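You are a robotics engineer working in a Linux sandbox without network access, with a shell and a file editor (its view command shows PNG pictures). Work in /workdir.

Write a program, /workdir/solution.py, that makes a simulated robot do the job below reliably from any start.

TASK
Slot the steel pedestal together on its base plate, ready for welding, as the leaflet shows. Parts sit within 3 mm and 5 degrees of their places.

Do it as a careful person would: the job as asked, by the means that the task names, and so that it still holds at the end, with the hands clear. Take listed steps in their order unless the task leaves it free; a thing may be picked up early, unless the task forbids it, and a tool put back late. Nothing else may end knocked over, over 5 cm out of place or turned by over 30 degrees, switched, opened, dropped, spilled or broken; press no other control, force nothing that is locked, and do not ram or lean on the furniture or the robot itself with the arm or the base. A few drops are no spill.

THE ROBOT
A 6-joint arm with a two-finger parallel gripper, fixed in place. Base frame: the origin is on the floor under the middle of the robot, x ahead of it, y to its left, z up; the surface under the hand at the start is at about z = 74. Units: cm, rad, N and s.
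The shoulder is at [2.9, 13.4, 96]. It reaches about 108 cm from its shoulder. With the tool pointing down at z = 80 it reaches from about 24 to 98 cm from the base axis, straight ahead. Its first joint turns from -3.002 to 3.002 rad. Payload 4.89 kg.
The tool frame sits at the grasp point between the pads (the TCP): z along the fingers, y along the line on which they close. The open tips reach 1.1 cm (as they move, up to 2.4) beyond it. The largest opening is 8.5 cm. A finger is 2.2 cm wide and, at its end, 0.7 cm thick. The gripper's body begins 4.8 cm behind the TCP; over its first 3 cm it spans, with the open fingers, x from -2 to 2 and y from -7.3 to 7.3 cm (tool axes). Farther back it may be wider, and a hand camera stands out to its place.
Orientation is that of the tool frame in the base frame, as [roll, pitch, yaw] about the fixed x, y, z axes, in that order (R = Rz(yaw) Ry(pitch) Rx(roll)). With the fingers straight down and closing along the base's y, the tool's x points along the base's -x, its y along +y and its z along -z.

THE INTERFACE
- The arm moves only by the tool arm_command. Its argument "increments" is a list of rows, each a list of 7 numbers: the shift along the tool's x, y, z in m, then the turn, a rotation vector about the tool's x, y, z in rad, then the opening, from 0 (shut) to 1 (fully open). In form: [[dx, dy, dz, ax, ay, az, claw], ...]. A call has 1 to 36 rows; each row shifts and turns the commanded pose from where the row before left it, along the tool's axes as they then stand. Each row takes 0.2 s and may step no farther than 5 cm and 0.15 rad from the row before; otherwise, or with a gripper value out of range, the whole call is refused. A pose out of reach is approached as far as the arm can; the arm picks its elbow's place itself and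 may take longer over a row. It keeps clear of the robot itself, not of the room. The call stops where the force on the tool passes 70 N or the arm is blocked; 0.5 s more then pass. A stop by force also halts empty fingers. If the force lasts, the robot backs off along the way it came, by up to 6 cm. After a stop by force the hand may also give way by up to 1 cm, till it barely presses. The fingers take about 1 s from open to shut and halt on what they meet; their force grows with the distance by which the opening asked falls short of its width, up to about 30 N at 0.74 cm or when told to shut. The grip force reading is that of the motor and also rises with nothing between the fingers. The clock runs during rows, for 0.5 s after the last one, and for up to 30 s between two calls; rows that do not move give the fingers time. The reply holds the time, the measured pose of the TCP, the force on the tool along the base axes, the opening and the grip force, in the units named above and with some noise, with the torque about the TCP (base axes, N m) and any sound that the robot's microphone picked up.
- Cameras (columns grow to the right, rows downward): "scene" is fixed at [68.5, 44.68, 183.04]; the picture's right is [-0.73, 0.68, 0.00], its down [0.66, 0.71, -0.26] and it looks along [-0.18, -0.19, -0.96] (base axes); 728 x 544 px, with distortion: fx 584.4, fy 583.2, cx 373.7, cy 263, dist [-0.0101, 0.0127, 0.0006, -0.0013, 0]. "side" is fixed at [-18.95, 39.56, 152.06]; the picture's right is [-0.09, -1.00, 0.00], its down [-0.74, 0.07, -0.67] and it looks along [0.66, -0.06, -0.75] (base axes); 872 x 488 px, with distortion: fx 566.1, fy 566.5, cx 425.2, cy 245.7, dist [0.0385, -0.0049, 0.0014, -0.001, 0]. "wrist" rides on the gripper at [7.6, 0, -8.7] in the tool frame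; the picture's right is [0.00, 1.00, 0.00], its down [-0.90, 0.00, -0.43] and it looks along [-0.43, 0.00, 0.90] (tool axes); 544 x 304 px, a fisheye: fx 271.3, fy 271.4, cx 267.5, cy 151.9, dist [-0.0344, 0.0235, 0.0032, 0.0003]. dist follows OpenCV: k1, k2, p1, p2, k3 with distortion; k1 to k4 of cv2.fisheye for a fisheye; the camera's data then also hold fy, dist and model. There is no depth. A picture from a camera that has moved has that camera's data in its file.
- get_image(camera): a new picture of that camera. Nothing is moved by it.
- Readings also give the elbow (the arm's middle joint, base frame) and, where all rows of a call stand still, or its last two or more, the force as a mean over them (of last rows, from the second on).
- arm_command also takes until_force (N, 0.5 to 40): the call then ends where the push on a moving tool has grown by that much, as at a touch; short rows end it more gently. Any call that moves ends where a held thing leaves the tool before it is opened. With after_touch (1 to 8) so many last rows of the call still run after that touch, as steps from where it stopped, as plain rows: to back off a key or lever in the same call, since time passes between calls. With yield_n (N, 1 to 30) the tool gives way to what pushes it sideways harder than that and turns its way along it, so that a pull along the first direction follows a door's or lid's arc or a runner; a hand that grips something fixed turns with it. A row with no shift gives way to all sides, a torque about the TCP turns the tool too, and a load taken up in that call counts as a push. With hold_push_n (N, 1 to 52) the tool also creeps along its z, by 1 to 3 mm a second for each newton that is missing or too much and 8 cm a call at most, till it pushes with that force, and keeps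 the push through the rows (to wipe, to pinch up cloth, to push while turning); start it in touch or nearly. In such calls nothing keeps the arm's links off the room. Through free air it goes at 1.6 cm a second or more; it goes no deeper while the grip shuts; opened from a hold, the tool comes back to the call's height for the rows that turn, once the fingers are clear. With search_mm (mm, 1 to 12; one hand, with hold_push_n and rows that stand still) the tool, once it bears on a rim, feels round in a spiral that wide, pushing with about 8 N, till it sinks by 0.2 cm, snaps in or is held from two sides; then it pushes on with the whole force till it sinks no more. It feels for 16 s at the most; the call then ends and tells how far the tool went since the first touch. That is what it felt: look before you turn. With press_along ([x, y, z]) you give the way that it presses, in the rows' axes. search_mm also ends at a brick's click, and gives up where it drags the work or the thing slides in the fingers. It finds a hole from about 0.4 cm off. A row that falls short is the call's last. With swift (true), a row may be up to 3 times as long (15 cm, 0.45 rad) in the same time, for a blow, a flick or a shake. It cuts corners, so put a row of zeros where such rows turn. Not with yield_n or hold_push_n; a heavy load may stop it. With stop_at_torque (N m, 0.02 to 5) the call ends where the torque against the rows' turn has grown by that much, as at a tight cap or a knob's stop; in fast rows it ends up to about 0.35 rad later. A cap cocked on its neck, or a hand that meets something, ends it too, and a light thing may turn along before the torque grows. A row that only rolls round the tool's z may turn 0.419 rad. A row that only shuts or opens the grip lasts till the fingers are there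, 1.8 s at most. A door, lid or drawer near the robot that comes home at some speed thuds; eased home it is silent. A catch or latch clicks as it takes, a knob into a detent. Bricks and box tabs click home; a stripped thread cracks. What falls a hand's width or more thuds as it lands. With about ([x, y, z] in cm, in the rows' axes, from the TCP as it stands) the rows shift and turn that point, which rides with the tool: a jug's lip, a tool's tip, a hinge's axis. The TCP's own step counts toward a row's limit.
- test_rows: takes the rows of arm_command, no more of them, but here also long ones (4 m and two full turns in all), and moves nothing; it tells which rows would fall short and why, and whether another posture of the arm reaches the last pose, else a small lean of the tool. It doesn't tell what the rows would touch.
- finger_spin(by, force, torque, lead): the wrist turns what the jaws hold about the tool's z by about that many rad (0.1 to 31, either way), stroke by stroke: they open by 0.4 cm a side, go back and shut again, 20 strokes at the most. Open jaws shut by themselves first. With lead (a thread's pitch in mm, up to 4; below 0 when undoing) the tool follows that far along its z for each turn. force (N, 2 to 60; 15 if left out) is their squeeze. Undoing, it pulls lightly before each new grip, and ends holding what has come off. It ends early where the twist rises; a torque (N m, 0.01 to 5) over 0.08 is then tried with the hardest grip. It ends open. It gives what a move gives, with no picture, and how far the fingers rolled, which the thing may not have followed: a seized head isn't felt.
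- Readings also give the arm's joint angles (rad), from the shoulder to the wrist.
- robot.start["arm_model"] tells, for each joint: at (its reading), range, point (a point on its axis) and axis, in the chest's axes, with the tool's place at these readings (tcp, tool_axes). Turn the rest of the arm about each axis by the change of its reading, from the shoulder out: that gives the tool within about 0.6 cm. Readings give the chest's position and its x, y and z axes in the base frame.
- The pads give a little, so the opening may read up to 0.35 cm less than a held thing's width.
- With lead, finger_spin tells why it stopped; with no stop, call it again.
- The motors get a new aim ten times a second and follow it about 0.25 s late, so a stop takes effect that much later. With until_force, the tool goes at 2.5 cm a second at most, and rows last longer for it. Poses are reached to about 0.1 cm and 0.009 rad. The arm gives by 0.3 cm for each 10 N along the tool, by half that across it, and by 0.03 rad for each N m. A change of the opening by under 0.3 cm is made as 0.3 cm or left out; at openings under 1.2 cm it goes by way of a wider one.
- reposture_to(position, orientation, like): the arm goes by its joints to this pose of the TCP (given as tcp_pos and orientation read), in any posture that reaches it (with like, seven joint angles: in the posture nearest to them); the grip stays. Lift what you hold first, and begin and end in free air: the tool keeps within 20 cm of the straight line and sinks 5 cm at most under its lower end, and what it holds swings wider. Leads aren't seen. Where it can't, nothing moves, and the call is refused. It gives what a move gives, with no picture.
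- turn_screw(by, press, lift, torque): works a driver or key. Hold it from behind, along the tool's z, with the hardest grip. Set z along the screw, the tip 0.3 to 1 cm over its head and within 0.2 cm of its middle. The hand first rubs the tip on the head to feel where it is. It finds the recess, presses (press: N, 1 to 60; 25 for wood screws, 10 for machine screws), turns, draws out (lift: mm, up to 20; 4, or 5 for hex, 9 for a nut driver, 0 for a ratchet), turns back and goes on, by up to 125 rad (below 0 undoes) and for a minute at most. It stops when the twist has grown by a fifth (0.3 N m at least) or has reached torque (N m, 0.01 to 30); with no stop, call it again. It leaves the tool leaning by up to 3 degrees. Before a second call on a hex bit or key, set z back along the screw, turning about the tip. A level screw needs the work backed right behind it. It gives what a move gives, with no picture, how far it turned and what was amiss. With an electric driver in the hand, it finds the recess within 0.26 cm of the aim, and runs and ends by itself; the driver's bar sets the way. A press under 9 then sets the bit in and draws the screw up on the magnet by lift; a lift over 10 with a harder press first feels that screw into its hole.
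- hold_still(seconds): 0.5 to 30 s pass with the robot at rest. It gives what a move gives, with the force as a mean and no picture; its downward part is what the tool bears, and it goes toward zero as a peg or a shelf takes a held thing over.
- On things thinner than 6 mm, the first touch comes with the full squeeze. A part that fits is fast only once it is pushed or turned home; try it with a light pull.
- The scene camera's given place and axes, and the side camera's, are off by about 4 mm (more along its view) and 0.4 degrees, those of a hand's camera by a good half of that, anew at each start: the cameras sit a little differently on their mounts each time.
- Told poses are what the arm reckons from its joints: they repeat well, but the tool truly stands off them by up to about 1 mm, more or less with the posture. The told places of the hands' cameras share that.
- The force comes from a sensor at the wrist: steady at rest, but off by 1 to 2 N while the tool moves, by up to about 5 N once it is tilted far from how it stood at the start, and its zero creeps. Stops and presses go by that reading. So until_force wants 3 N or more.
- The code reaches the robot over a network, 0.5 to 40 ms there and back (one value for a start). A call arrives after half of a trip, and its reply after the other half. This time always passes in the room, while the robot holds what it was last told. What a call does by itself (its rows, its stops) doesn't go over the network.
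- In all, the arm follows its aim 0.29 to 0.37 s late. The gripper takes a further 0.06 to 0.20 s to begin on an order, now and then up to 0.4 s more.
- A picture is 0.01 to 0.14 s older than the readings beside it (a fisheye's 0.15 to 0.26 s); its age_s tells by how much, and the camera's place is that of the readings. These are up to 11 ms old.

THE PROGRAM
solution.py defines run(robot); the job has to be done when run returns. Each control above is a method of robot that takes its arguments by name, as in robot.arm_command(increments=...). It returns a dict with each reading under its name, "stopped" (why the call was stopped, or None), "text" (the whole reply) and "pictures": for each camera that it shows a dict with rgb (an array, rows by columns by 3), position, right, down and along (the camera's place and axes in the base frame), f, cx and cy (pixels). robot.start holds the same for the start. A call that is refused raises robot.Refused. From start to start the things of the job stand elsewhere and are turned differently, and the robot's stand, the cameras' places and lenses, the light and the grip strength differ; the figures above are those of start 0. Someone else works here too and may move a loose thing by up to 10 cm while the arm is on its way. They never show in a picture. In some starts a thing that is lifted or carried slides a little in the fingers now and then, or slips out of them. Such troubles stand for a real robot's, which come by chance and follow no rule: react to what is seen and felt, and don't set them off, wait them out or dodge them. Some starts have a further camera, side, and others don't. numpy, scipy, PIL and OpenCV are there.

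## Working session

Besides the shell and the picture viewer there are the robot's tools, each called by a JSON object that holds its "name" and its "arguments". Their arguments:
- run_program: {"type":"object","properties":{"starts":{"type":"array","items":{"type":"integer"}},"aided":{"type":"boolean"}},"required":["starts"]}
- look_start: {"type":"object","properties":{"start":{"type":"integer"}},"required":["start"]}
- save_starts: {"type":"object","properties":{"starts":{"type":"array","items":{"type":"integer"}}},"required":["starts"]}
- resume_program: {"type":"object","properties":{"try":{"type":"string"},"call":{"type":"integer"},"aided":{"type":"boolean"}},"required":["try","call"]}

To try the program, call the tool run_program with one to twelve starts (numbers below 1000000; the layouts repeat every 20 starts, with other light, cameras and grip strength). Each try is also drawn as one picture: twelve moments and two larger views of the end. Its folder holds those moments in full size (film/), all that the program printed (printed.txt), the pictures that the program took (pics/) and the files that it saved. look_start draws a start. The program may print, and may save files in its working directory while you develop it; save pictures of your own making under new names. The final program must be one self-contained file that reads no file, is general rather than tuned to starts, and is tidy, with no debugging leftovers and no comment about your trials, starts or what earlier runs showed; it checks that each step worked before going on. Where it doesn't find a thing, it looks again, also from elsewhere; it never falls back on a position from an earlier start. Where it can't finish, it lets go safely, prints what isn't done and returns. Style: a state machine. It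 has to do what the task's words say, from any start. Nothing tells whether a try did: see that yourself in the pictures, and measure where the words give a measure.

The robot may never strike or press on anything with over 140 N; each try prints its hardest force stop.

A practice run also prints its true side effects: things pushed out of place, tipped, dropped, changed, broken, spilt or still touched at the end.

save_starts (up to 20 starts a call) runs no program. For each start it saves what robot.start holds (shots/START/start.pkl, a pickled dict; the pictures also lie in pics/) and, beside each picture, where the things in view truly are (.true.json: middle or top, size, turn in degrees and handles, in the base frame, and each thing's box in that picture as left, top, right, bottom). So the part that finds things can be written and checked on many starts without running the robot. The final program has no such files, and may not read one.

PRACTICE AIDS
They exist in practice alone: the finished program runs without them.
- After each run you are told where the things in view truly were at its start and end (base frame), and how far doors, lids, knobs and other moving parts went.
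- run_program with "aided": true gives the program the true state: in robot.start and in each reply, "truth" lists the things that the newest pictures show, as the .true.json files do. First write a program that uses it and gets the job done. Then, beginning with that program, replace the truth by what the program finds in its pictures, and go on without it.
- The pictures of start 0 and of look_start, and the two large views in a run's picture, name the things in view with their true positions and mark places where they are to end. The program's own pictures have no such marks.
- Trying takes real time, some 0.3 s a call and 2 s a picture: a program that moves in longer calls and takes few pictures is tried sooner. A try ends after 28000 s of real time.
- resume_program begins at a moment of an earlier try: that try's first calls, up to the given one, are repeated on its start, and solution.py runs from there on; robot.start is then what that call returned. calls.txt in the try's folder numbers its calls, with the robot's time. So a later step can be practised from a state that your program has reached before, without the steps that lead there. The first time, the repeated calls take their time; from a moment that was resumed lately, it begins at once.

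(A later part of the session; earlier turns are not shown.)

{"name": "run_program", "arguments": {"starts": [2,3,4,5,6,8,9,10,11,12,13,14], "aided": true}}

```text
start 2: the program ran to its end; ended at 650 s after 447 calls; force stops 0; side effects: none; picture: runs/010_start2/film.png
truly, at the start (base frame, cm): long web middle [31.1, 60.8, 77.7], turned -45.0 degrees; long web middle [27.6, 57.3, 77.7], turned -45.0 degrees; cross rib middle [68.2, 23.7, 76.9], turned -45.0 degrees; cross rib middle [64.7, 20.2, 76.9], turned -45.0 degrees; cross rib middle [61.2, 16.6, 76.9], turned -45.0 degrees; end plate middle [19.1, 55.9, 77.4], turned -45.0 degrees; end plate middle [26.2, 48.8, 77.4], turned -45.0 degrees; slotted top plate middle [59.0, 7.4, 76.6], turned -45.0 degrees; wide bush middle [52.0, 49.1, 75.2], turned 174.0 degrees; wide bush middle [82.2, 30.6, 75.2], turned -117.0 degrees; lifting lug middle [15.2, 50.6, 76.8], turned -45.0 degrees; lifting lug middle [20.9, 44.9, 76.8], turned -45.0 degrees; corner boss middle [39.4, 25.8, 75.2], turned -24.0 degrees; corner boss middle [84.3, 11.5, 75.2], turned 65.0 degrees; corner boss middle [53.7, 2.0, 75.2], turned -159.0 degrees; corner boss middle [69.5, 31.7, 75.2], turned -105.0 degrees
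truly, at the end (base frame, cm): long web middle [44.6, 34.6, 77.3], turned -45.0 degrees; long web middle [47.4, 37.5, 77.3], turned -45.0 degrees; cross rib middle [49.8, 32.2, 77.5], turned 45.0 degrees; cross rib middle [42.1, 39.9, 77.5], turned 45.0 degrees; cross rib middle [46.0, 36.0, 77.5], turned 45.0 degrees; end plate middle [40.5, 41.6, 77.0], turned 45.0 degrees; end plate middle [51.5, 30.6, 77.0], turned 45.0 degrees; slotted top plate middle [46.0, 36.0, 80.2], turned -45.0 degrees; wide bush middle [44.0, 37.9, 80.8], turned 175.0 degrees; wide bush middle [48.0, 34.0, 80.8], turned -118.0 degrees; lifting lug middle [41.1, 40.9, 81.9], turned 45.0 degrees; lifting lug middle [51.0, 31.0, 81.9], turned 45.0 degrees; corner boss middle [35.0, 39.7, 75.3], turned -53.0 degrees; corner boss middle [66.5, 27.2, 76.4], turned 41.0 degrees; corner boss middle [42.4, 47.0, 75.3], turned -90.0 degrees; corner boss middle [57.0, 32.4, 75.3], turned -136.0 degrees
trouble: stopped in row 11: the held thing left the tool; the commanded pose is now the measured one
not done: corner boss
END real 730 s; calls 447 left ['corner boss']

start 3: the program ran to its end; ended at 579 s after 383 calls; force stops 0; side effects: none; picture: runs/010_start3/film.png
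truly, at the start (base frame, cm): long web middle [31.1, 67.9, 77.7], turned -45.0 degrees; long web middle [27.6, 64.4, 77.7], turned -45.0 degrees; cross rib middle [68.2, 30.8, 76.9], turned -45.0 degrees; cross rib middle [64.7, 27.2, 76.9], turned -45.0 degrees; cross rib middle [61.2, 23.7, 76.9], turned -45.0 degrees; end plate middle [19.1, 62.9, 77.4], turned -45.0 degrees; end plate middle [26.2, 55.9, 77.4], turned -45.0 degrees; slotted top plate middle [59.0, 14.5, 76.6], turned -45.0 degrees; wide bush middle [46.4, 26.5, 75.2], turned 55.0 degrees; wide bush middle [91.8, 19.4, 75.2], turned 125.0 degrees; lifting lug middle [15.2, 57.6, 76.8], turned -45.0 degrees; lifting lug middle [20.8, 52.0, 76.8], turned -45.0 degrees; corner boss middle [83.8, 30.2, 75.2], turned 40.0 degrees; corner boss middle [87.3, 27.5, 75.2], turned 75.0 degrees; corner boss middle [78.2, 42.6, 75.2], turned 54.0 degrees; corner boss middle [69.3, 3.0, 75.2], turned 110.0 degrees
truly, at the end (base frame, cm): long web middle [44.5, 41.7, 77.3], turned -45.0 degrees; long web middle [47.4, 44.5, 77.3], turned -45.0 degrees; cross rib middle [49.8, 39.2, 77.5], turned 45.0 degrees; cross rib middle [42.0, 47.0, 77.5], turned 45.0 degrees; cross rib middle [45.9, 43.1, 77.5], turned 45.0 degrees; end plate middle [40.4, 48.6, 77.0], turned 45.0 degrees; end plate middle [51.5, 37.6, 77.0], turned 45.0 degrees; slotted top plate middle [45.9, 43.1, 80.2], turned -45.0 degrees; wide bush middle [47.9, 41.1, 80.8], turned 55.0 degrees; wide bush middle [44.0, 45.1, 80.8], turned 125.0 degrees; lifting lug middle [40.9, 48.0, 81.9], turned 45.0 degrees; lifting lug middle [50.9, 38.1, 81.9], turned 45.0 degrees; corner boss middle [35.0, 46.7, 75.3], turned 11.0 degrees; corner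 boss middle [57.0, 39.5, 75.3], turned 105.0 degrees; corner boss middle [49.6, 32.2, 75.3], turned -6.0 degrees; corner boss middle [42.3, 54.1, 75.3], turned -161.0 degrees
END real 633 s; calls 383 left []

start 4: the program ran to its end; ended at 887 s after 626 calls; force stops 0; side effects: none; picture: runs/010_start4/film.png
truly, at the start (base frame, cm): long web middle [31.1, 75.0, 77.7], turned -45.0 degrees; long web middle [27.6, 71.4, 77.7], turned -45.0 degrees; cross rib middle [68.2, 37.8, 76.9], turned -45.0 degrees; cross rib middle [64.7, 34.3, 76.9], turned -45.0 degrees; cross rib middle [61.2, 30.8, 76.9], turned -45.0 degrees; end plate middle [19.1, 70.0, 77.4], turned -45.0 degrees; end plate middle [26.2, 62.9, 77.4], turned -45.0 degrees; slotted top plate middle [59.0, 21.6, 76.6], turned -45.0 degrees; wide bush middle [56.1, 11.5, 75.2], turned 18.0 degrees; wide bush middle [41.8, 30.4, 75.2], turned -35.0 degrees; lifting lug middle [15.2, 64.7, 76.8], turned -45.0 degrees; lifting lug middle [20.9, 59.0, 76.8], turned -45.0 degrees; corner boss middle [70.2, 6.8, 75.2], turned 51.0 degrees; corner boss middle [88.1, 39.3, 75.2], turned -145.0 degrees; corner boss middle [45.9, 26.5, 75.2], turned -1.0 degrees; corner boss middle [43.7, 37.4, 75.2], turned 92.0 degrees
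truly, at the end (base frame, cm): long web middle [44.3, 48.6, 77.3], turned -45.0 degrees; long web middle [47.2, 51.4, 77.3], turned -45.0 degrees; cross rib middle [49.6, 46.1, 77.5], turned 45.0 degrees; cross rib middle [41.9, 53.9, 77.5], turned 45.0 degrees; cross rib middle [45.8, 50.0, 77.5], turned 45.0 degrees; end plate middle [40.3, 55.5, 77.0], turned 45.0 degrees; end plate middle [51.3, 44.5, 77.0], turned 45.0 degrees; slotted top plate middle [45.8, 50.0, 80.2], turned -45.0 degrees; wide bush middle [43.8, 52.0, 80.8], turned 18.0 degrees; wide bush middle [47.7, 48.1, 80.8], turned -35.0 degrees; lifting lug middle [40.8, 55.0, 81.9], turned 45.0 degrees; lifting lug middle [50.7, 45.0, 81.9], turned 45.0 degrees; corner boss middle [34.7, 53.7, 75.3], turned 21.0 degrees; corner boss middle [49.3, 39.1, 75.3], turned -116.0 degrees; corner boss middle [56.7, 46.5, 75.3], turned -10.0 degrees; corner boss middle [42.2, 61.0, 75.3], turned 121.0 degrees
END real 1139 s; calls 626 left []

start 5: the program ran to its end; ended at 573 s after 392 calls; force stops 0; side effects: none; picture: runs/010_start5/film.png
truly, at the start (base frame, cm): long web middle [38.2, 60.8, 77.7], turned -45.0 degrees; long web middle [34.6, 57.3, 77.7], turned -45.0 degrees; cross rib middle [75.3, 23.7, 76.9], turned -45.0 degrees; cross rib middle [71.8, 20.2, 76.9], turned -45.0 degrees; cross rib middle [68.2, 16.6, 76.9], turned -45.0 degrees; end plate middle [26.2, 55.9, 77.4], turned -45.0 degrees; end plate middle [33.2, 48.8, 77.4], turned -45.0 degrees; slotted top plate middle [66.1, 7.4, 76.6], turned -45.0 degrees; wide bush middle [80.5, 27.2, 75.2], turned -40.0 degrees; wide bush middle [54.1, 8.4, 75.2], turned -90.0 degrees; lifting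 lug middle [22.3, 50.6, 76.8], turned -45.0 degrees; lifting lug middle [27.9, 44.9, 76.8], turned -45.0 degrees; corner boss middle [92.9, 15.3, 75.2], turned -144.0 degrees; corner boss middle [62.8, 1.9, 75.2], turned 26.0 degrees; corner boss middle [88.7, 20.9, 75.2], turned -19.0 degrees; corner boss middle [78.9, -0.7, 75.2], turned -141.0 degrees
truly, at the end (base frame, cm): long web middle [51.6, 34.6, 77.3], turned -45.0 degrees; long web middle [54.4, 37.4, 77.3], turned -45.0 degrees; cross rib middle [56.9, 32.2, 77.5], turned 45.0 degrees; cross rib middle [49.1, 39.9, 77.5], turned 45.0 degrees; cross rib middle [53.0, 36.0, 77.5], turned 45.0 degrees; end plate middle [47.5, 41.5, 77.0], turned 46.0 degrees; end plate middle [58.5, 30.6, 77.0], turned 45.0 degrees; slotted top plate middle [53.0, 36.0, 80.2], turned -45.0 degrees; wide bush middle [55.0, 34.0, 80.8], turned -58.0 degrees; wide bush middle [51.0, 38.0, 80.8], turned -90.0 degrees; lifting lug middle [48.1, 41.0, 81.9], turned 45.0 degrees; lifting lug middle [58.0, 31.0, 81.9], turned 45.0 degrees; corner boss middle [56.6, 25.1, 75.3], turned -124.0 degrees; corner boss middle [49.3, 46.9, 75.3], turned 61.0 degrees; corner boss middle [64.0, 32.5, 75.3], turned -49.0 degrees; corner boss middle [42.0, 39.6, 75.3], turned -101.0 degrees
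END real 615 s; calls 392 left []

start 6: the program ran to its end; ended at 680 s after 401 calls; force stops 0; side effects: none; picture: runs/010_start6/film.png
truly, at the start (base frame, cm): long web middle [31.1, 60.8, 77.7], turned -45.0 degrees; long web middle [27.6, 57.3, 77.7], turned -45.0 degrees; cross rib middle [68.2, 23.7, 76.9], turned -45.0 degrees; cross rib middle [64.7, 20.2, 76.9], turned -45.0 degrees; cross rib middle [61.2, 16.6, 76.9], turned -45.0 degrees; end plate middle [19.1, 55.9, 77.4], turned -45.0 degrees; end plate middle [26.2, 48.8, 77.4], turned -45.0 degrees; slotted top plate middle [59.0, 7.4, 76.6], turned -45.0 degrees; wide bush middle [80.5, 2.2, 75.2], turned 57.0 degrees; wide bush middle [70.5, 30.3, 75.2], turned -144.0 degrees; lifting lug middle [15.2, 50.6, 76.8], turned -45.0 degrees; lifting lug middle [20.9, 44.9, 76.8], turned -45.0 degrees; corner boss middle [77.3, 30.3, 75.2], turned -113.0 degrees; corner boss middle [81.6, 20.4, 75.2], turned 40.0 degrees; corner boss middle [55.4, 25.0, 75.2], turned -33.0 degrees; corner boss middle [82.0, -3.2, 75.2], turned 33.0 degrees
truly, at the end (base frame, cm): long web middle [44.5, 34.7, 77.3], turned -45.0 degrees; long web middle [47.3, 37.5, 77.3], turned -45.0 degrees; cross rib middle [49.8, 32.2, 77.5], turned 45.0 degrees; cross rib middle [42.0, 40.0, 77.5], turned 45.0 degrees; cross rib middle [45.9, 36.1, 77.5], turned 45.0 degrees; end plate middle [40.5, 41.6, 77.0], turned 45.0 degrees; end plate middle [51.4, 30.6, 77.0], turned 45.0 degrees; slotted top plate middle [45.9, 36.1, 80.2], turned -45.0 degrees; wide bush middle [47.8, 34.1, 80.8], turned 57.0 degrees; wide bush middle [44.0, 38.1, 80.8], turned -144.0 degrees; lifting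 lug middle [40.9, 41.1, 81.9], turned 44.0 degrees; lifting lug middle [50.9, 31.2, 82.2], turned 46.0 degrees; corner boss middle [49.5, 25.2, 75.3], turned -82.0 degrees; corner boss middle [35.0, 39.7, 75.3], turned 10.0 degrees; corner boss middle [42.4, 47.1, 75.3], turned 77.0 degrees; corner boss middle [56.9, 32.5, 75.3], turned 3.0 degrees
END real 842 s; calls 401 left []

start 8: the program ran to its end; ended at 616 s after 391 calls; force stops 0; side effects: none; picture: runs/010_start8/film.png
truly, at the start (base frame, cm): long web middle [27.6, 71.4, 77.7], turned -45.0 degrees; long web middle [24.0, 67.9, 77.7], turned -45.0 degrees; cross rib middle [64.7, 34.3, 76.9], turned -45.0 degrees; cross rib middle [61.2, 30.8, 76.9], turned -45.0 degrees; cross rib middle [57.6, 27.2, 76.9], turned -45.0 degrees; end plate middle [15.6, 66.5, 77.4], turned -45.0 degrees; end plate middle [22.6, 59.4, 77.4], turned -45.0 degrees; slotted top plate middle [55.5, 18.0, 76.6], turned -45.0 degrees; wide bush middle [84.9, 16.8, 75.2], turned 91.0 degrees; wide bush middle [68.7, 37.0, 75.2], turned -24.0 degrees; lifting lug middle [11.7, 61.2, 76.8], turned -45.0 degrees; lifting lug middle [17.3, 55.5, 76.8], turned -45.0 degrees; corner boss middle [63.6, 47.0, 75.2], turned 98.0 degrees; corner boss middle [42.6, 21.9, 75.2], turned 92.0 degrees; corner boss middle [67.0, 8.2, 75.2], turned -118.0 degrees; corner boss middle [77.8, 31.0, 75.2], turned -131.0 degrees
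truly, at the end (base frame, cm): long web middle [40.9, 45.3, 77.3], turned -45.0 degrees; long web middle [43.8, 48.1, 77.3], turned -45.0 degrees; cross rib middle [46.3, 42.8, 77.5], turned 45.0 degrees; cross rib middle [38.5, 50.6, 77.5], turned 45.0 degrees; cross rib middle [42.4, 46.7, 77.5], turned 45.0 degrees; end plate middle [36.9, 52.1, 77.0], turned 45.0 degrees; end plate middle [47.9, 41.2, 77.0], turned 45.0 degrees; slotted top plate middle [42.3, 46.7, 80.2], turned -45.0 degrees; wide bush middle [44.3, 44.7, 80.8], turned 91.0 degrees; wide bush middle [40.4, 48.6, 80.8], turned -24.0 degrees; lifting lug middle [37.4, 51.7, 81.9], turned 45.0 degrees; lifting lug middle [47.3, 41.8, 81.9], turned 45.0 degrees; corner boss middle [53.3, 43.1, 75.3], turned -11.0 degrees; corner boss middle [38.7, 57.6, 75.3], turned 133.0 degrees; corner boss middle [46.1, 35.7, 75.3], turned -28.0 degrees; corner boss middle [31.3, 50.2, 75.3], turned -160.0 degrees
END real 691 s; calls 391 left []

start 9: the program ran to its end; ended at 571 s after 380 calls; force stops 0; side effects: none; picture: runs/010_start9/film.png
truly, at the start (base frame, cm): long web middle [41.7, 71.4, 77.7], turned -45.0 degrees; long web middle [38.2, 67.9, 77.7], turned -45.0 degrees; cross rib middle [78.8, 34.3, 76.9], turned -45.0 degrees; cross rib middle [75.3, 30.8, 76.9], turned -45.0 degrees; cross rib middle [71.8, 27.2, 76.9], turned -45.0 degrees; end plate middle [29.7, 66.5, 77.4], turned -45.0 degrees; end plate middle [36.8, 59.4, 77.4], turned -45.0 degrees; slotted top plate middle [69.7, 18.0, 76.6], turned -45.0 degrees; wide bush middle [80.8, 41.4, 75.2], turned -162.0 degrees; wide bush middle [91.3, 43.9, 75.2], turned -61.0 degrees; lifting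 lug middle [25.8, 61.2, 76.8], turned -45.0 degrees; lifting lug middle [31.5, 55.5, 76.8], turned -45.0 degrees; corner boss middle [88.0, 11.5, 75.2], turned -46.0 degrees; corner boss middle [65.4, 34.9, 75.2], turned 75.0 degrees; corner boss middle [46.0, 40.8, 75.2], turned -162.0 degrees; corner boss middle [65.6, 11.3, 75.2], turned -23.0 degrees
truly, at the end (base frame, cm): long web middle [55.1, 45.3, 77.3], turned -45.0 degrees; long web middle [58.0, 48.1, 77.3], turned -45.0 degrees; cross rib middle [60.5, 42.8, 77.5], turned 45.0 degrees; cross rib middle [52.7, 50.6, 77.5], turned 45.0 degrees; cross rib middle [56.6, 46.7, 77.5], turned 45.0 degrees; end plate middle [51.1, 52.2, 77.0], turned 45.0 degrees; end plate middle [62.1, 41.2, 77.0], turned 45.0 degrees; slotted top plate middle [56.5, 46.7, 80.2], turned -45.0 degrees; wide bush middle [54.5, 48.7, 80.8], turned -83.0 degrees; wide bush middle [58.4, 44.8, 80.8], turned -61.0 degrees; lifting lug middle [51.6, 51.7, 81.9], turned 45.0 degrees; lifting lug middle [61.5, 41.7, 81.9], turned 45.0 degrees; corner boss middle [60.1, 35.7, 75.3], turned -6.0 degrees; corner boss middle [53.0, 57.6, 75.3], turned -174.0 degrees; corner boss middle [45.6, 50.2, 75.3], turned 168.0 degrees; corner boss middle [67.5, 43.0, 75.3], turned -52.0 degrees
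END real 570 s; calls 380 left []

start 10: the program ran to its end; ended at 586 s after 394 calls; force stops 0; side effects: none; picture: runs/010_start10/film.png
truly, at the start (base frame, cm): long web middle [20.5, 71.4, 77.7], turned -45.0 degrees; long web middle [17.0, 67.9, 77.7], turned -45.0 degrees; cross rib middle [57.6, 34.3, 76.9], turned -45.0 degrees; cross rib middle [54.1, 30.8, 76.9], turned -45.0 degrees; cross rib middle [50.6, 27.2, 76.9], turned -45.0 degrees; end plate middle [8.5, 66.5, 77.4], turned -45.0 degrees; end plate middle [15.5, 59.4, 77.4], turned -45.0 degrees; slotted top plate middle [48.4, 18.0, 76.6], turned -45.0 degrees; wide bush middle [57.4, 39.9, 75.2], turned 112.0 degrees; wide bush middle [63.4, 34.3, 75.2], turned -30.0 degrees; lifting lug middle [4.6, 61.2, 76.8], turned -45.0 degrees; lifting lug middle [10.2, 55.5, 76.8], turned -45.0 degrees; corner boss middle [73.8, 42.0, 75.2], turned 26.0 degrees; corner boss middle [70.4, 28.8, 75.2], turned 170.0 degrees; corner boss middle [60.4, 7.9, 75.2], turned -5.0 degrees; corner boss middle [45.1, 11.4, 75.2], turned 92.0 degrees
truly, at the end (base frame, cm): long web middle [33.9, 45.3, 77.3], turned -45.0 degrees; long web middle [36.7, 48.1, 77.3], turned -45.0 degrees; cross rib middle [39.2, 42.8, 77.5], turned 45.0 degrees; cross rib middle [31.4, 50.6, 77.5], turned 45.0 degrees; cross rib middle [35.3, 46.7, 77.5], turned 45.0 degrees; end plate middle [29.8, 52.2, 77.0], turned 46.0 degrees; end plate middle [40.8, 41.2, 77.0], turned 45.0 degrees; slotted top plate middle [35.3, 46.7, 80.2], turned -45.0 degrees; wide bush middle [37.3, 44.8, 80.8], turned 111.0 degrees; wide bush middle [33.4, 48.7, 80.8], turned -30.0 degrees; lifting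 lug middle [30.3, 51.6, 81.9], turned 45.0 degrees; lifting lug middle [40.3, 41.7, 81.9], turned 45.0 degrees; corner boss middle [38.9, 35.8, 75.3], turned -24.0 degrees; corner boss middle [24.3, 50.3, 75.3], turned 141.0 degrees; corner boss middle [31.7, 57.6, 75.3], turned 26.0 degrees; corner boss middle [46.2, 43.1, 75.3], turned 62.0 degrees
END real 610 s; calls 394 left []

start 11: the program ran to its end; ended at 947 s after 617 calls; force stops 0; side effects: none; picture: runs/010_start11/film.png
truly, at the start (base frame, cm): long web middle [34.6, 64.4, 77.7], turned -45.0 degrees; long web middle [31.1, 60.8, 77.7], turned -45.0 degrees; cross rib middle [71.8, 27.2, 76.9], turned -45.0 degrees; cross rib middle [68.2, 23.7, 76.9], turned -45.0 degrees; cross rib middle [64.7, 20.2, 76.9], turned -45.0 degrees; end plate middle [22.6, 59.4, 77.4], turned -45.0 degrees; end plate middle [29.7, 52.3, 77.4], turned -45.0 degrees; slotted top plate middle [62.6, 11.0, 76.6], turned -45.0 degrees; wide bush middle [51.1, 22.2, 75.2], turned -156.0 degrees; wide bush middle [58.9, 3.3, 75.2], turned -115.0 degrees; lifting lug middle [18.7, 54.1, 76.8], turned -45.0 degrees; lifting lug middle [24.4, 48.4, 76.8], turned -45.0 degrees; corner boss middle [83.9, 8.0, 75.2], turned -53.0 degrees; corner boss middle [91.3, 16.5, 75.2], turned 132.0 degrees; corner boss middle [44.5, 28.6, 75.2], turned -124.0 degrees; corner boss middle [63.7, 31.6, 75.2], turned 110.0 degrees
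truly, at the end (base frame, cm): long web middle [47.8, 38.0, 77.3], turned -45.0 degrees; long web middle [50.7, 40.8, 77.3], turned -45.0 degrees; cross rib middle [53.1, 35.4, 77.5], turned 45.0 degrees; cross rib middle [45.4, 43.3, 77.5], turned 45.0 degrees; cross rib middle [49.3, 39.3, 77.5], turned 45.0 degrees; end plate middle [43.8, 44.9, 77.0], turned 45.0 degrees; end plate middle [54.8, 33.8, 77.0], turned 45.0 degrees; slotted top plate middle [49.2, 39.4, 80.2], turned -46.0 degrees; wide bush middle [47.3, 41.4, 80.8], turned -157.0 degrees; wide bush middle [51.1, 37.4, 80.8], turned -116.0 degrees; lifting lug middle [44.4, 44.4, 81.9], turned 45.0 degrees; lifting lug middle [54.1, 34.4, 81.9], turned 44.0 degrees; corner boss middle [38.4, 43.1, 75.3], turned -83.0 degrees; corner boss middle [52.8, 28.4, 75.3], turned 162.0 degrees; corner boss middle [60.2, 35.7, 75.3], turned -154.0 degrees; corner boss middle [45.7, 50.4, 75.3], turned -130.0 degrees
END real 1211 s; calls 617 left []

start 12: the program ran to its end; ended at 838 s after 465 calls; force stops 0; side effects: none; picture: runs/010_start12/film.png
truly, at the start (base frame, cm): long web middle [27.6, 64.3, 77.7], turned -45.0 degrees; long web middle [24.0, 60.8, 77.7], turned -45.0 degrees; cross rib middle [64.7, 27.2, 76.9], turned -45.0 degrees; cross rib middle [61.2, 23.7, 76.9], turned -45.0 degrees; cross rib middle [57.6, 20.2, 76.9], turned -45.0 degrees; end plate middle [15.6, 59.4, 77.4], turned -45.0 degrees; end plate middle [22.6, 52.3, 77.4], turned -45.0 degrees; slotted top plate middle [55.5, 11.0, 76.6], turned -45.0 degrees; wide bush middle [46.3, 9.8, 75.2], turned 89.0 degrees; wide bush middle [38.7, 26.7, 75.2], turned -48.0 degrees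; lifting lug middle [11.7, 54.1, 76.8], turned -45.0 degrees; lifting lug middle [17.3, 48.4, 76.8], turned -45.0 degrees; corner boss middle [72.4, 30.6, 75.2], turned 7.0 degrees; corner boss middle [78.4, 26.6, 75.2], turned 49.0 degrees; corner boss middle [56.6, 41.6, 75.2], turned 156.0 degrees; corner boss middle [54.1, 1.6, 75.2], turned 30.0 degrees
truly, at the end (base frame, cm): long web middle [40.8, 38.1, 77.3], turned -45.0 degrees; long web middle [43.7, 40.9, 77.3], turned -45.0 degrees; cross rib middle [64.7, 27.2, 76.9], turned -45.0 degrees; cross rib middle [38.4, 43.5, 77.5], turned 45.0 degrees; cross rib middle [42.2, 39.5, 77.5], turned 45.0 degrees; end plate middle [36.8, 45.1, 77.0], turned 45.0 degrees; end plate middle [50.4, 31.4, 75.2], turned 49.0 degrees; slotted top plate middle [42.3, 39.5, 80.2], turned -45.0 degrees; wide bush middle [40.4, 41.5, 80.8], turned 90.0 degrees; wide bush middle [44.2, 37.6, 80.8], turned -49.0 degrees; lifting lug middle [37.5, 44.6, 82.2], turned 44.0 degrees; lifting lug middle [47.2, 34.5, 81.9], turned 45.0 degrees; corner boss middle [45.8, 28.6, 75.3], turned -43.0 degrees; corner boss middle [38.7, 50.5, 75.3], turned 29.0 degrees; corner boss middle [31.3, 43.3, 75.3], turned 127.0 degrees; corner boss middle [53.2, 35.9, 75.3], turned 30.0 degrees
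trouble: stopped in row 6: the held thing left the tool; the commanded pose is now the measured one
END real 1038 s; calls 465 left []

start 13: the program ran to its end; ended at 599 s after 399 calls; force stops 0; side effects: none; picture: runs/010_start13/film.png
truly, at the start (base frame, cm): long web middle [31.1, 60.8, 77.7], turned -45.0 degrees; long web middle [27.6, 57.3, 77.7], turned -45.0 degrees; cross rib middle [68.2, 23.7, 76.9], turned -45.0 degrees; cross rib middle [64.7, 20.2, 76.9], turned -45.0 degrees; cross rib middle [61.2, 16.6, 76.9], turned -45.0 degrees; end plate middle [19.1, 55.9, 77.4], turned -45.0 degrees; end plate middle [26.2, 48.8, 77.4], turned -45.0 degrees; slotted top plate middle [59.0, 7.4, 76.6], turned -45.0 degrees; wide bush middle [76.5, 3.4, 75.2], turned -115.0 degrees; wide bush middle [63.6, -5.8, 75.2], turned 50.0 degrees; lifting lug middle [15.2, 50.6, 76.8], turned -45.0 degrees; lifting lug middle [20.9, 44.9, 76.8], turned -45.0 degrees; corner boss middle [58.6, 37.8, 75.2], turned 174.0 degrees; corner boss middle [82.7, 33.3, 75.2], turned -7.0 degrees; corner boss middle [70.9, 29.8, 75.2], turned 46.0 degrees; corner boss middle [89.1, 17.1, 75.2], turned -11.0 degrees
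truly, at the end (base frame, cm): long web middle [44.5, 34.7, 77.3], turned -45.0 degrees; long web middle [47.3, 37.5, 77.3], turned -45.0 degrees; cross rib middle [49.9, 32.2, 77.5], turned 45.0 degrees; cross rib middle [42.1, 40.0, 77.5], turned 45.0 degrees; cross rib middle [46.0, 36.1, 77.5], turned 45.0 degrees; end plate middle [40.5, 41.6, 77.0], turned 45.0 degrees; end plate middle [51.4, 30.6, 77.0], turned 45.0 degrees; slotted top plate middle [45.9, 36.1, 80.2], turned -45.0 degrees; wide bush middle [43.9, 38.0, 80.8], turned -45.0 degrees; wide bush middle [47.9, 34.1, 80.8], turned 30.0 degrees; lifting lug middle [41.0, 41.1, 81.9], turned 45.0 degrees; lifting lug middle [50.9, 31.2, 81.9], turned 45.0 degrees; corner boss middle [35.0, 39.7, 75.3], turned 144.0 degrees; corner boss middle [49.6, 25.1, 75.3], turned 23.0 degrees; corner boss middle [42.4, 47.0, 75.3], turned 75.0 degrees; corner boss middle [57.0, 32.5, 75.3], turned -41.0 degrees
END real 633 s; calls 399 left []

start 14: the program ran to its end; ended at 578 s after 388 calls; force stops 0; side effects: none; picture: runs/010_start14/film.png
truly, at the start (base frame, cm): long web middle [31.1, 75.0, 77.7], turned -45.0 degrees; long web middle [27.6, 71.4, 77.7], turned -45.0 degrees; cross rib middle [68.2, 37.8, 76.9], turned -45.0 degrees; cross rib middle [64.7, 34.3, 76.9], turned -45.0 degrees; cross rib middle [61.2, 30.8, 76.9], turned -45.0 degrees; end plate middle [19.1, 70.0, 77.4], turned -45.0 degrees; end plate middle [26.2, 62.9, 77.4], turned -45.0 degrees; slotted top plate middle [59.0, 21.6, 76.6], turned -45.0 degrees; wide bush middle [69.2, 8.6, 75.2], turned -105.0 degrees; wide bush middle [58.1, 39.9, 75.2], turned -17.0 degrees; lifting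 lug middle [15.2, 64.7, 76.8], turned -45.0 degrees; lifting lug middle [20.8, 59.0, 76.8], turned -45.0 degrees; corner boss middle [71.5, 14.3, 75.2], turned 1.0 degrees; corner boss middle [63.7, 52.6, 75.2], turned 108.0 degrees; corner boss middle [84.3, 40.7, 75.2], turned -59.0 degrees; corner boss middle [88.7, 22.7, 75.2], turned 88.0 degrees
truly, at the end (base frame, cm): long web middle [44.5, 48.8, 77.3], turned -45.0 degrees; long web middle [47.4, 51.6, 77.3], turned -45.0 degrees; cross rib middle [49.8, 46.3, 77.5], turned 45.0 degrees; cross rib middle [42.0, 54.1, 77.5], turned 45.0 degrees; cross rib middle [45.9, 50.2, 77.5], turned 45.0 degrees; end plate middle [40.5, 55.7, 77.0], turned 45.0 degrees; end plate middle [51.4, 44.7, 77.0], turned 45.0 degrees; slotted top plate middle [46.0, 50.1, 80.2], turned -45.0 degrees; wide bush middle [47.9, 48.2, 80.8], turned -105.0 degrees; wide bush middle [44.0, 52.1, 80.8], turned 72.0 degrees; lifting lug middle [41.0, 55.0, 81.9], turned 45.0 degrees; lifting lug middle [50.9, 45.2, 81.9], turned 45.0 degrees; corner boss middle [56.9, 46.6, 75.3], turned 61.0 degrees; corner boss middle [42.3, 61.2, 75.3], turned 138.0 degrees; corner boss middle [49.6, 39.3, 75.3], turned -110.0 degrees; corner boss middle [35.0, 53.8, 75.3], turned 59.0 degrees
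END real 625 s; calls 388 left []
```

```bash
cd /workdir && ls && wc -l src/* && cat build.sh && cat src/p1_base.py src/p2_find.py
```

```text
build.sh
cam.py
edge.py
exp7.py
fit1.py
fit2.py
fit3.py
fit4.py
fit5.py
he7.npy
lg.py
mont.py
off.py
pics
runs
shots
solution.py
src
start0
t1.py
t2.py
truth.py
v
xbase.py
   67 src/dev.py
  212 src/p1_base.py
   86 src/p2_find.py
  122 src/p3_parts.py
  132 src/p4_arm.py
  374 src/p5_job.py
  993 total
#!/bin/bash
# build.sh dev | final
cd /workdir; cat src/p[1-9]_*.py > solution.py
if [ "$1" != final ]; then
  echo '_STATES = "survey calibrate choose scan approach grasp carry insert release inspect recover finish".split() + '"$(cat src/extra_states 2>/dev/null || echo '[]')" >> solution.py
  cat src/dev.py >> solution.py
fi
python3 -c "import ast;ast.parse(open('solution.py').read())" && wc -l solution.py
"""Slots the steel pedestal together on its base plate, in the leaflet's order.

Lengths are in cm. Poses are 4 x 4 matrices in the work frame: its origin lies on the bench under
the middle of the base plate, x runs along the plate, y away from the robot and z up. A part's own
frame sits in the middle of its top face, with x along its length.
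"""
import copy
from dataclasses import dataclass, field

import cv2
import numpy as np
from numpy.linalg import inv, norm
from scipy.ndimage import map_coordinates, maximum_filter
from scipy.spatial.transform import Rotation

QUARTER = np.pi / 2


# ---------------------------------------------------------------- poses

def pose_of(x=0.0, y=0.0, z=0.0, yaw=0.0, pitch=0.0, roll=0.0):
    pose = np.eye(4)
    pose[:3, :3] = Rotation.from_euler("xyz", [roll, pitch, yaw]).as_matrix()
    pose[:3, 3] = x, y, z
    return pose


def hand_at(x, y, z, heading, lean=0.0):
    """Fingers down, the camera looking toward heading, the tips leaning that way by lean."""
    return pose_of(x, y, z, heading, np.pi - lean)


def shifted(pose, x=0.0, y=0.0, z=0.0):
    return pose_of(x, y, z) @ pose


def at_height(pose, z):
    return shifted(pose, z=z - pose[2, 3])


def carried(pose, points):
    return np.asarray(points, float) @ pose[:3, :3].T + pose[:3, 3]


def turn_between(a, b):
    return Rotation.from_matrix(a[:3, :3].T @ b[:3, :3]).as_rotvec()


def poses_between(a, b, step, turn=0.14):
    """Evenly spaced poses from just after a up to b."""
    shift, spin = b[:3, 3] - a[:3, 3], turn_between(a, b)
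    count = int(max(1, np.ceil(norm(shift) / step), np.ceil(norm(spin) / turn)))
    poses = []
    for share in np.arange(1, count + 1) / count:
        pose = shifted(a, *shift * share)
        pose[:3, :3] = a[:3, :3] @ Rotation.from_rotvec(spin * share).as_matrix()
        poses.append(pose)
    return poses


def grid(xs, ys, z):
    x, y = np.meshgrid(xs, ys)
    return np.stack([x, y, np.full(x.shape, z)], -1)


# ---------------------------------------------------------------- pictures

def red(rgb):
    return rgb[..., 0]


def blue(rgb):
    return rgb[..., 2]


def grey(rgb):
    return rgb.mean(-1)


def steel(rgb):
    """High on bare metal, low on the green bench and in dark openings."""
    return rgb[..., 0] - 0.4 * rgb[..., 1]


def bench(rgb):
    """1 on the green bench, 0 on anything else."""
    excess = (rgb[..., 1] - np.maximum(rgb[..., 0], rgb[..., 2])) / (rgb[..., 1] + 20)
    return np.clip((excess - 0.04) / 0.08, 0, 1)


def paper(rgb):
    """1 on what is light and has little colour, 0 on anything else."""
    level = rgb.min(-1) / np.percentile(grey(rgb), 90)
    return np.clip((level - 0.4) / 0.2, 0, 1) * (1 - bench(rgb))


class Picture:
    """A picture with its camera's lens and pose."""

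    def __init__(self, data):
        self.rgb = np.asarray(data["rgb"], np.float32)
        self.focal = np.array([data["f"], data.get("fy", data["f"])])
        self.centre = np.array([data["cx"], data["cy"]])
        self.lens = np.array(data.get("dist", np.zeros(5)), float)
        self.fisheye = data.get("model") == "fisheye"
        self.pose = pose_of(*data["position"])
        axes = np.array([data["right"], data["down"], data["along"]]).T
        self.pose[:3, :3] = Rotation.from_matrix(axes).as_matrix()

    def posed(self, pose):
        other = copy.copy(self)
        other.pose = pose
        return other

    def project(self, points):
        q = (np.asarray(points, float) - self.pose[:3, 3]) @ self.pose[:3, :3]
        k = self.lens
        if self.fisheye:
            side = norm(q[..., :2], axis=-1) + 1e-9
            angle = np.minimum(np.arctan2(side, q[..., 2]), 1.5)
            bent = angle * np.polyval([*k[::-1], 1], angle ** 2)
            flat = q[..., :2] * (bent / side)[..., None]
        else:
            x, y = (np.clip(q[..., i] / np.maximum(q[..., 2], 1e-3), -1.3, 1.3) for i in (0, 1))
            r = x * x + y * y
            gain = 1 + r * (k[0] + r * (k[1] + r * k[4]))
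            flat = np.stack([x * gain + 2 * k[2] * x * y + k[3] * (r + 2 * x * x),
                             y * gain + 2 * k[3] * x * y + k[2] * (r + 2 * y * y)], -1)
        return flat * self.focal + self.centre

    def sample(self, image, points, outside=np.nan):
        """The image's values at a two-dimensional array of points."""
        pixels = self.project(points).astype(np.float32)
        return cv2.remap(image.astype(np.float32), pixels, None, cv2.INTER_LINEAR,
                         borderValue=(outside,) * 3)


# ---------------------------------------------------------------- edge models
# An outline is an array of rows: a point, the edge's direction there, and the way off the face.

def line(a, b, count, outward):
    a, b = np.array(a, float), np.array(b, float)
    shares = (np.arange(count)[:, None] + 0.7) / (count + 0.4)
    return np.c_[a + (b - a) * shares, np.tile([*(b - a) / norm(b - a), *outward], (count, 1))]


def rectangle(x, y, length, width, counts, side=1, z=0.0):
    a, b = length / 2, width / 2
    return np.vstack(
        [line((x - a, y + s * b, z), (x + a, y + s * b, z), counts[0], (0, s * side, 0)) for s in (-1, 1)]
        + [line((x + s * a, y - b, z), (x + s * a, y + b, z), counts[1], (s * side, 0, 0)) for s in (-1, 1)])


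def circle(x, y, radius, count, side=1):
    angles = np.arange(count) * 2 * np.pi / count
    c, s, o = np.cos(angles), np.sin(angles), np.zeros(count)
    return np.c_[x + radius * c, y + radius * s, o, -s, c, o, side * c, side * s, o]


def placed(pose, outline):
    turn = pose[:3, :3].T
    return np.c_[carried(pose, outline[:, :3]), outline[:, 3:6] @ turn, outline[:, 6:] @ turn]


def edge_frames(picture, outline):
    """Where the outline's points fall in the picture, and the unit normals off the face there."""
    points = outline[:, :3]
    pixels = picture.project(points)
    along = picture.project(points + 0.01 * outline[:, 3:6]) - pixels
    outward = picture.project(points + 0.01 * outline[:, 6:]) - pixels
    normals = along[:, ::-1] * [-1, 1] / (norm(along, axis=1, keepdims=True) + 1e-12)
    return pixels, normals * np.sign((normals * outward).sum(1, keepdims=True))


def find_edges(picture, outline, channel, reach, either_way=False, least=4.0):
    """Looks up to reach pixels across each model point for a step down off the face."""
    image = cv2.GaussianBlur(channel(picture.rgb), (0, 0), max(0.5, reach / 5))
    pixels, normals = edge_frames(picture, outline)
    offsets = np.arange(-reach - 1, reach + 1.01, 0.25)
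    spots = pixels[:, None] + normals[:, None] * offsets[None, :, None]
    profile = map_coordinates(image, [spots[..., 1], spots[..., 0]], order=3, mode="nearest")
    steps, offsets = profile[:, :-4] - profile[:, 4:], offsets[2:-2]
    steps = abs(steps) if either_way else steps
    peaks = steps * (steps == maximum_filter(steps, (1, 3))) * np.exp(-0.5 * (offsets / reach) ** 2)
    rows, best = np.arange(len(steps)), peaks[:, 1:-1].argmax(1) + 1
    before, peak, after = (steps[rows, best + i] for i in (-1, 0, 1))
    offset = offsets[best] + 0.125 * np.clip((before - after) / (before - 2 * peak + after - 1e-9), -2, 2)
    inside = ((pixels > 3) & (pixels < np.array(image.shape[::-1]) - 4)).all(1)
    found = inside & (peaks[rows, best] > 0) & (peak > least / max(1, reach / 4))
    return pixels + normals * offset[:, None], normals, found, inside


def fit_edges(views, guess, spread, channel, reaches, either_way=False):
    """Fits numbers to pictures: views(numbers) pairs each picture with the outline it should show.

    Gives the numbers and the share of the outline's points in view that lie on an edge.
    """
    guess, spread = np.array(guess, float), np.array(spread, float)
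    numbers = guess.copy()
    for reach in reaches:
        edges = [find_edges(picture, outline, channel, reach, either_way) for picture, outline in views(numbers)]

        def misses(trial):
            return np.concatenate([((picture.project(outline[:, :3]) - spots) * normals).sum(1)[found]
                                   for (picture, outline), (spots, normals, found, _) in zip(views(trial), edges)])

        for _ in range(4):
            miss = misses(numbers)
            slopes = np.stack([(misses(numbers + step) - miss) / 1e-5 for step in np.eye(len(guess)) * 1e-5], 1)
            weighted = slopes.T / (1 + (miss / max(0.3, reach / 4)) ** 2)
            numbers -= np.linalg.solve(weighted @ slopes + np.diag(spread ** -2), weighted @ miss + (numbers - guess) / spread ** 2)
    return numbers, (abs(misses(numbers)) < 1).sum() / max(1, sum(inside.sum() for *_, inside in edges))


# ---------------------------------------------------------------- the things on the bench

BENCH_HEIGHT = 74.0
BASE_TOP, RACK_TOP = 1.0, 1.4
BASE = (0.0, 0.0, 24.0, 14.0)
RACKS = ((-28.0, -3.0, 21.0, 25.0), (29.5, -3.0, 24.0, 25.0))
RING_HOLES = [(x, y) for x in (34.0, 39.0) for y in (-3.5, 2.0, 7.0)]
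CORNERS = ((-10.3, 5.2), (10.3, 5.2), (-10.3, -5.2), (10.3, -5.2))
BASE_RIM = rectangle(*BASE, (24, 16))
BASE_OUTLINE = np.vstack(
    [BASE_RIM]
    + [rectangle(x, y, 2.03, 0.44, (6, 2), -1) for x in (-3, 3) for y in (-2, 2)]
    + [rectangle(x, 0, 0.44, 2.03, (2, 6), -1) for x in (-7.77, 7.77)]
    + [circle(x, y, 0.72, 16, -1) for x, y in CORNERS])
LEAFLET_WIDTH, LEAFLET_HEIGHT, LEAFLET_LEAN, LEAFLET_FOOT = 42.0, 30.5, np.radians(30), 17.0
RING_TOP = 2.45


def find_fixture(pictures):
    """The pose of the base plate and its two racks as gaps in the bench's green, and a score."""
    cell = 0.5
    xs, ys = np.arange(-70, 160, cell), np.arange(-140, 140, cell)
    ground = grid(xs, ys, BASE_TOP)
    green = np.max([picture.sample(bench(picture.rgb), ground, 0) for picture in pictures], 0)
    span = np.arange(-48, 48.1, cell)
    points = grid(span, span, 0)
    best = (-1, None)
    for yaw in np.radians(np.arange(0, 360, 1.5)):
        local = carried(pose_of(yaw=-yaw), points)
        outside = np.min([np.maximum(abs(local[..., 0] - x) - length / 2, abs(local[..., 1] - y) - width / 2)
                          for x, y, length, width in (BASE, *RACKS)], 0)
        margin, face = (outside > 0) & (outside < 2.5), (outside < 0) & (outside > -4)
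        scores = cv2.filter2D(green, -1, margin / margin.sum() - face / face.sum(), borderType=cv2.BORDER_CONSTANT)
        row, column = np.unravel_index(scores.argmax(), scores.shape)
        if scores[row, column] > best[0]:
            best = (scores[row, column], pose_of(xs[column], ys[row], 0, yaw))
    return best[1], best[0]


def leaflet_border(inset):
    """Points round the leaflet's sheet, that far inside its edge, from the middle of its foot."""
    half = LEAFLET_WIDTH / 2 - inset
    flat = ([(x, y) for x in np.linspace(-19, 19, 12) for y in (inset, LEAFLET_HEIGHT - inset)]
            + [(x, y) for x in (-half, half) for y in np.linspace(2, LEAFLET_HEIGHT - 2, 10)])
    return np.array([(x, y * np.sin(LEAFLET_LEAN), y * np.cos(LEAFLET_LEAN)) for x, y in flat])


def find_leaflet(pictures):
    """The pose of the standing leaflet, from its light outline in the pictures, and a score."""
    images = [cv2.GaussianBlur(paper(picture.rgb) - 0.5 * bench(picture.rgb), (0, 0), 1.5) for picture in pictures]

    def search(xs, ys, yaws, inset):
        feet = grid(xs, ys, 0).reshape(-1, 1, 3)
        best = (-np.inf,)
        for yaw in yaws:
            inner, outer = (feet + carried(pose_of(yaw=yaw), leaflet_border(s * inset)) for s in (1, -1))
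            scores = sum(np.nan_to_num(picture.sample(image, inner) - picture.sample(image, outer)).mean(1)
                         for picture, image in zip(pictures, images))
            best = max(best, (scores.max() / len(pictures), *feet[scores.argmax(), 0, :2], yaw))
        return best

    score, x, y, yaw = search(np.arange(-50, 51, 2.0), np.arange(0, 41, 2.0), np.radians(np.arange(-60, 61, 4)), 2.0)
    near = np.arange(-3, 3.1, 0.4)
    score, x, y, yaw = search(x + near, y + near, yaw + np.radians(np.arange(-5, 5.1, 1)), 0.8)
    return pose_of(x, y, 0, yaw), score


def find_rings(picture, xs, ys, z=RING_TOP):
    """Light ring faces with a dark hole at that height: (score, x, y, how yellow), best first."""
    cell = 0.12
    ground = grid(np.arange(*xs, cell), np.arange(*ys, cell), z)
    flat = cv2.GaussianBlur(picture.sample(np.log(red(picture.rgb) + 15), ground), (0, 0), 0.8)

    def beside(radius, angle):
        return np.roll(flat, np.rint(np.array([np.sin(angle), np.cos(angle)]) * radius / cell).astype(int), (0, 1))

    contrasts = [beside(0.75, angle) - np.maximum(flat, beside(1.6, angle)) for angle in np.arange(12) * np.pi / 6]
    scores = np.nan_to_num(np.sort(contrasts, 0)[:6].mean(0) + 0 * np.sum(contrasts, 0))
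    rings = []
    for row, column in np.argwhere((scores > 0.04) & (scores == maximum_filter(scores, 15))):
        x, y, _ = ground[row, column]
        r, _, b = picture.sample(picture.rgb, circle(x, y, 0.75, 12)[None, :, :3] + [0, 0, z])[0].mean(0)
        rings.append((scores[row, column], x, y, (r - b) / (r + 10)))
    return sorted(rings, reverse=True)
```

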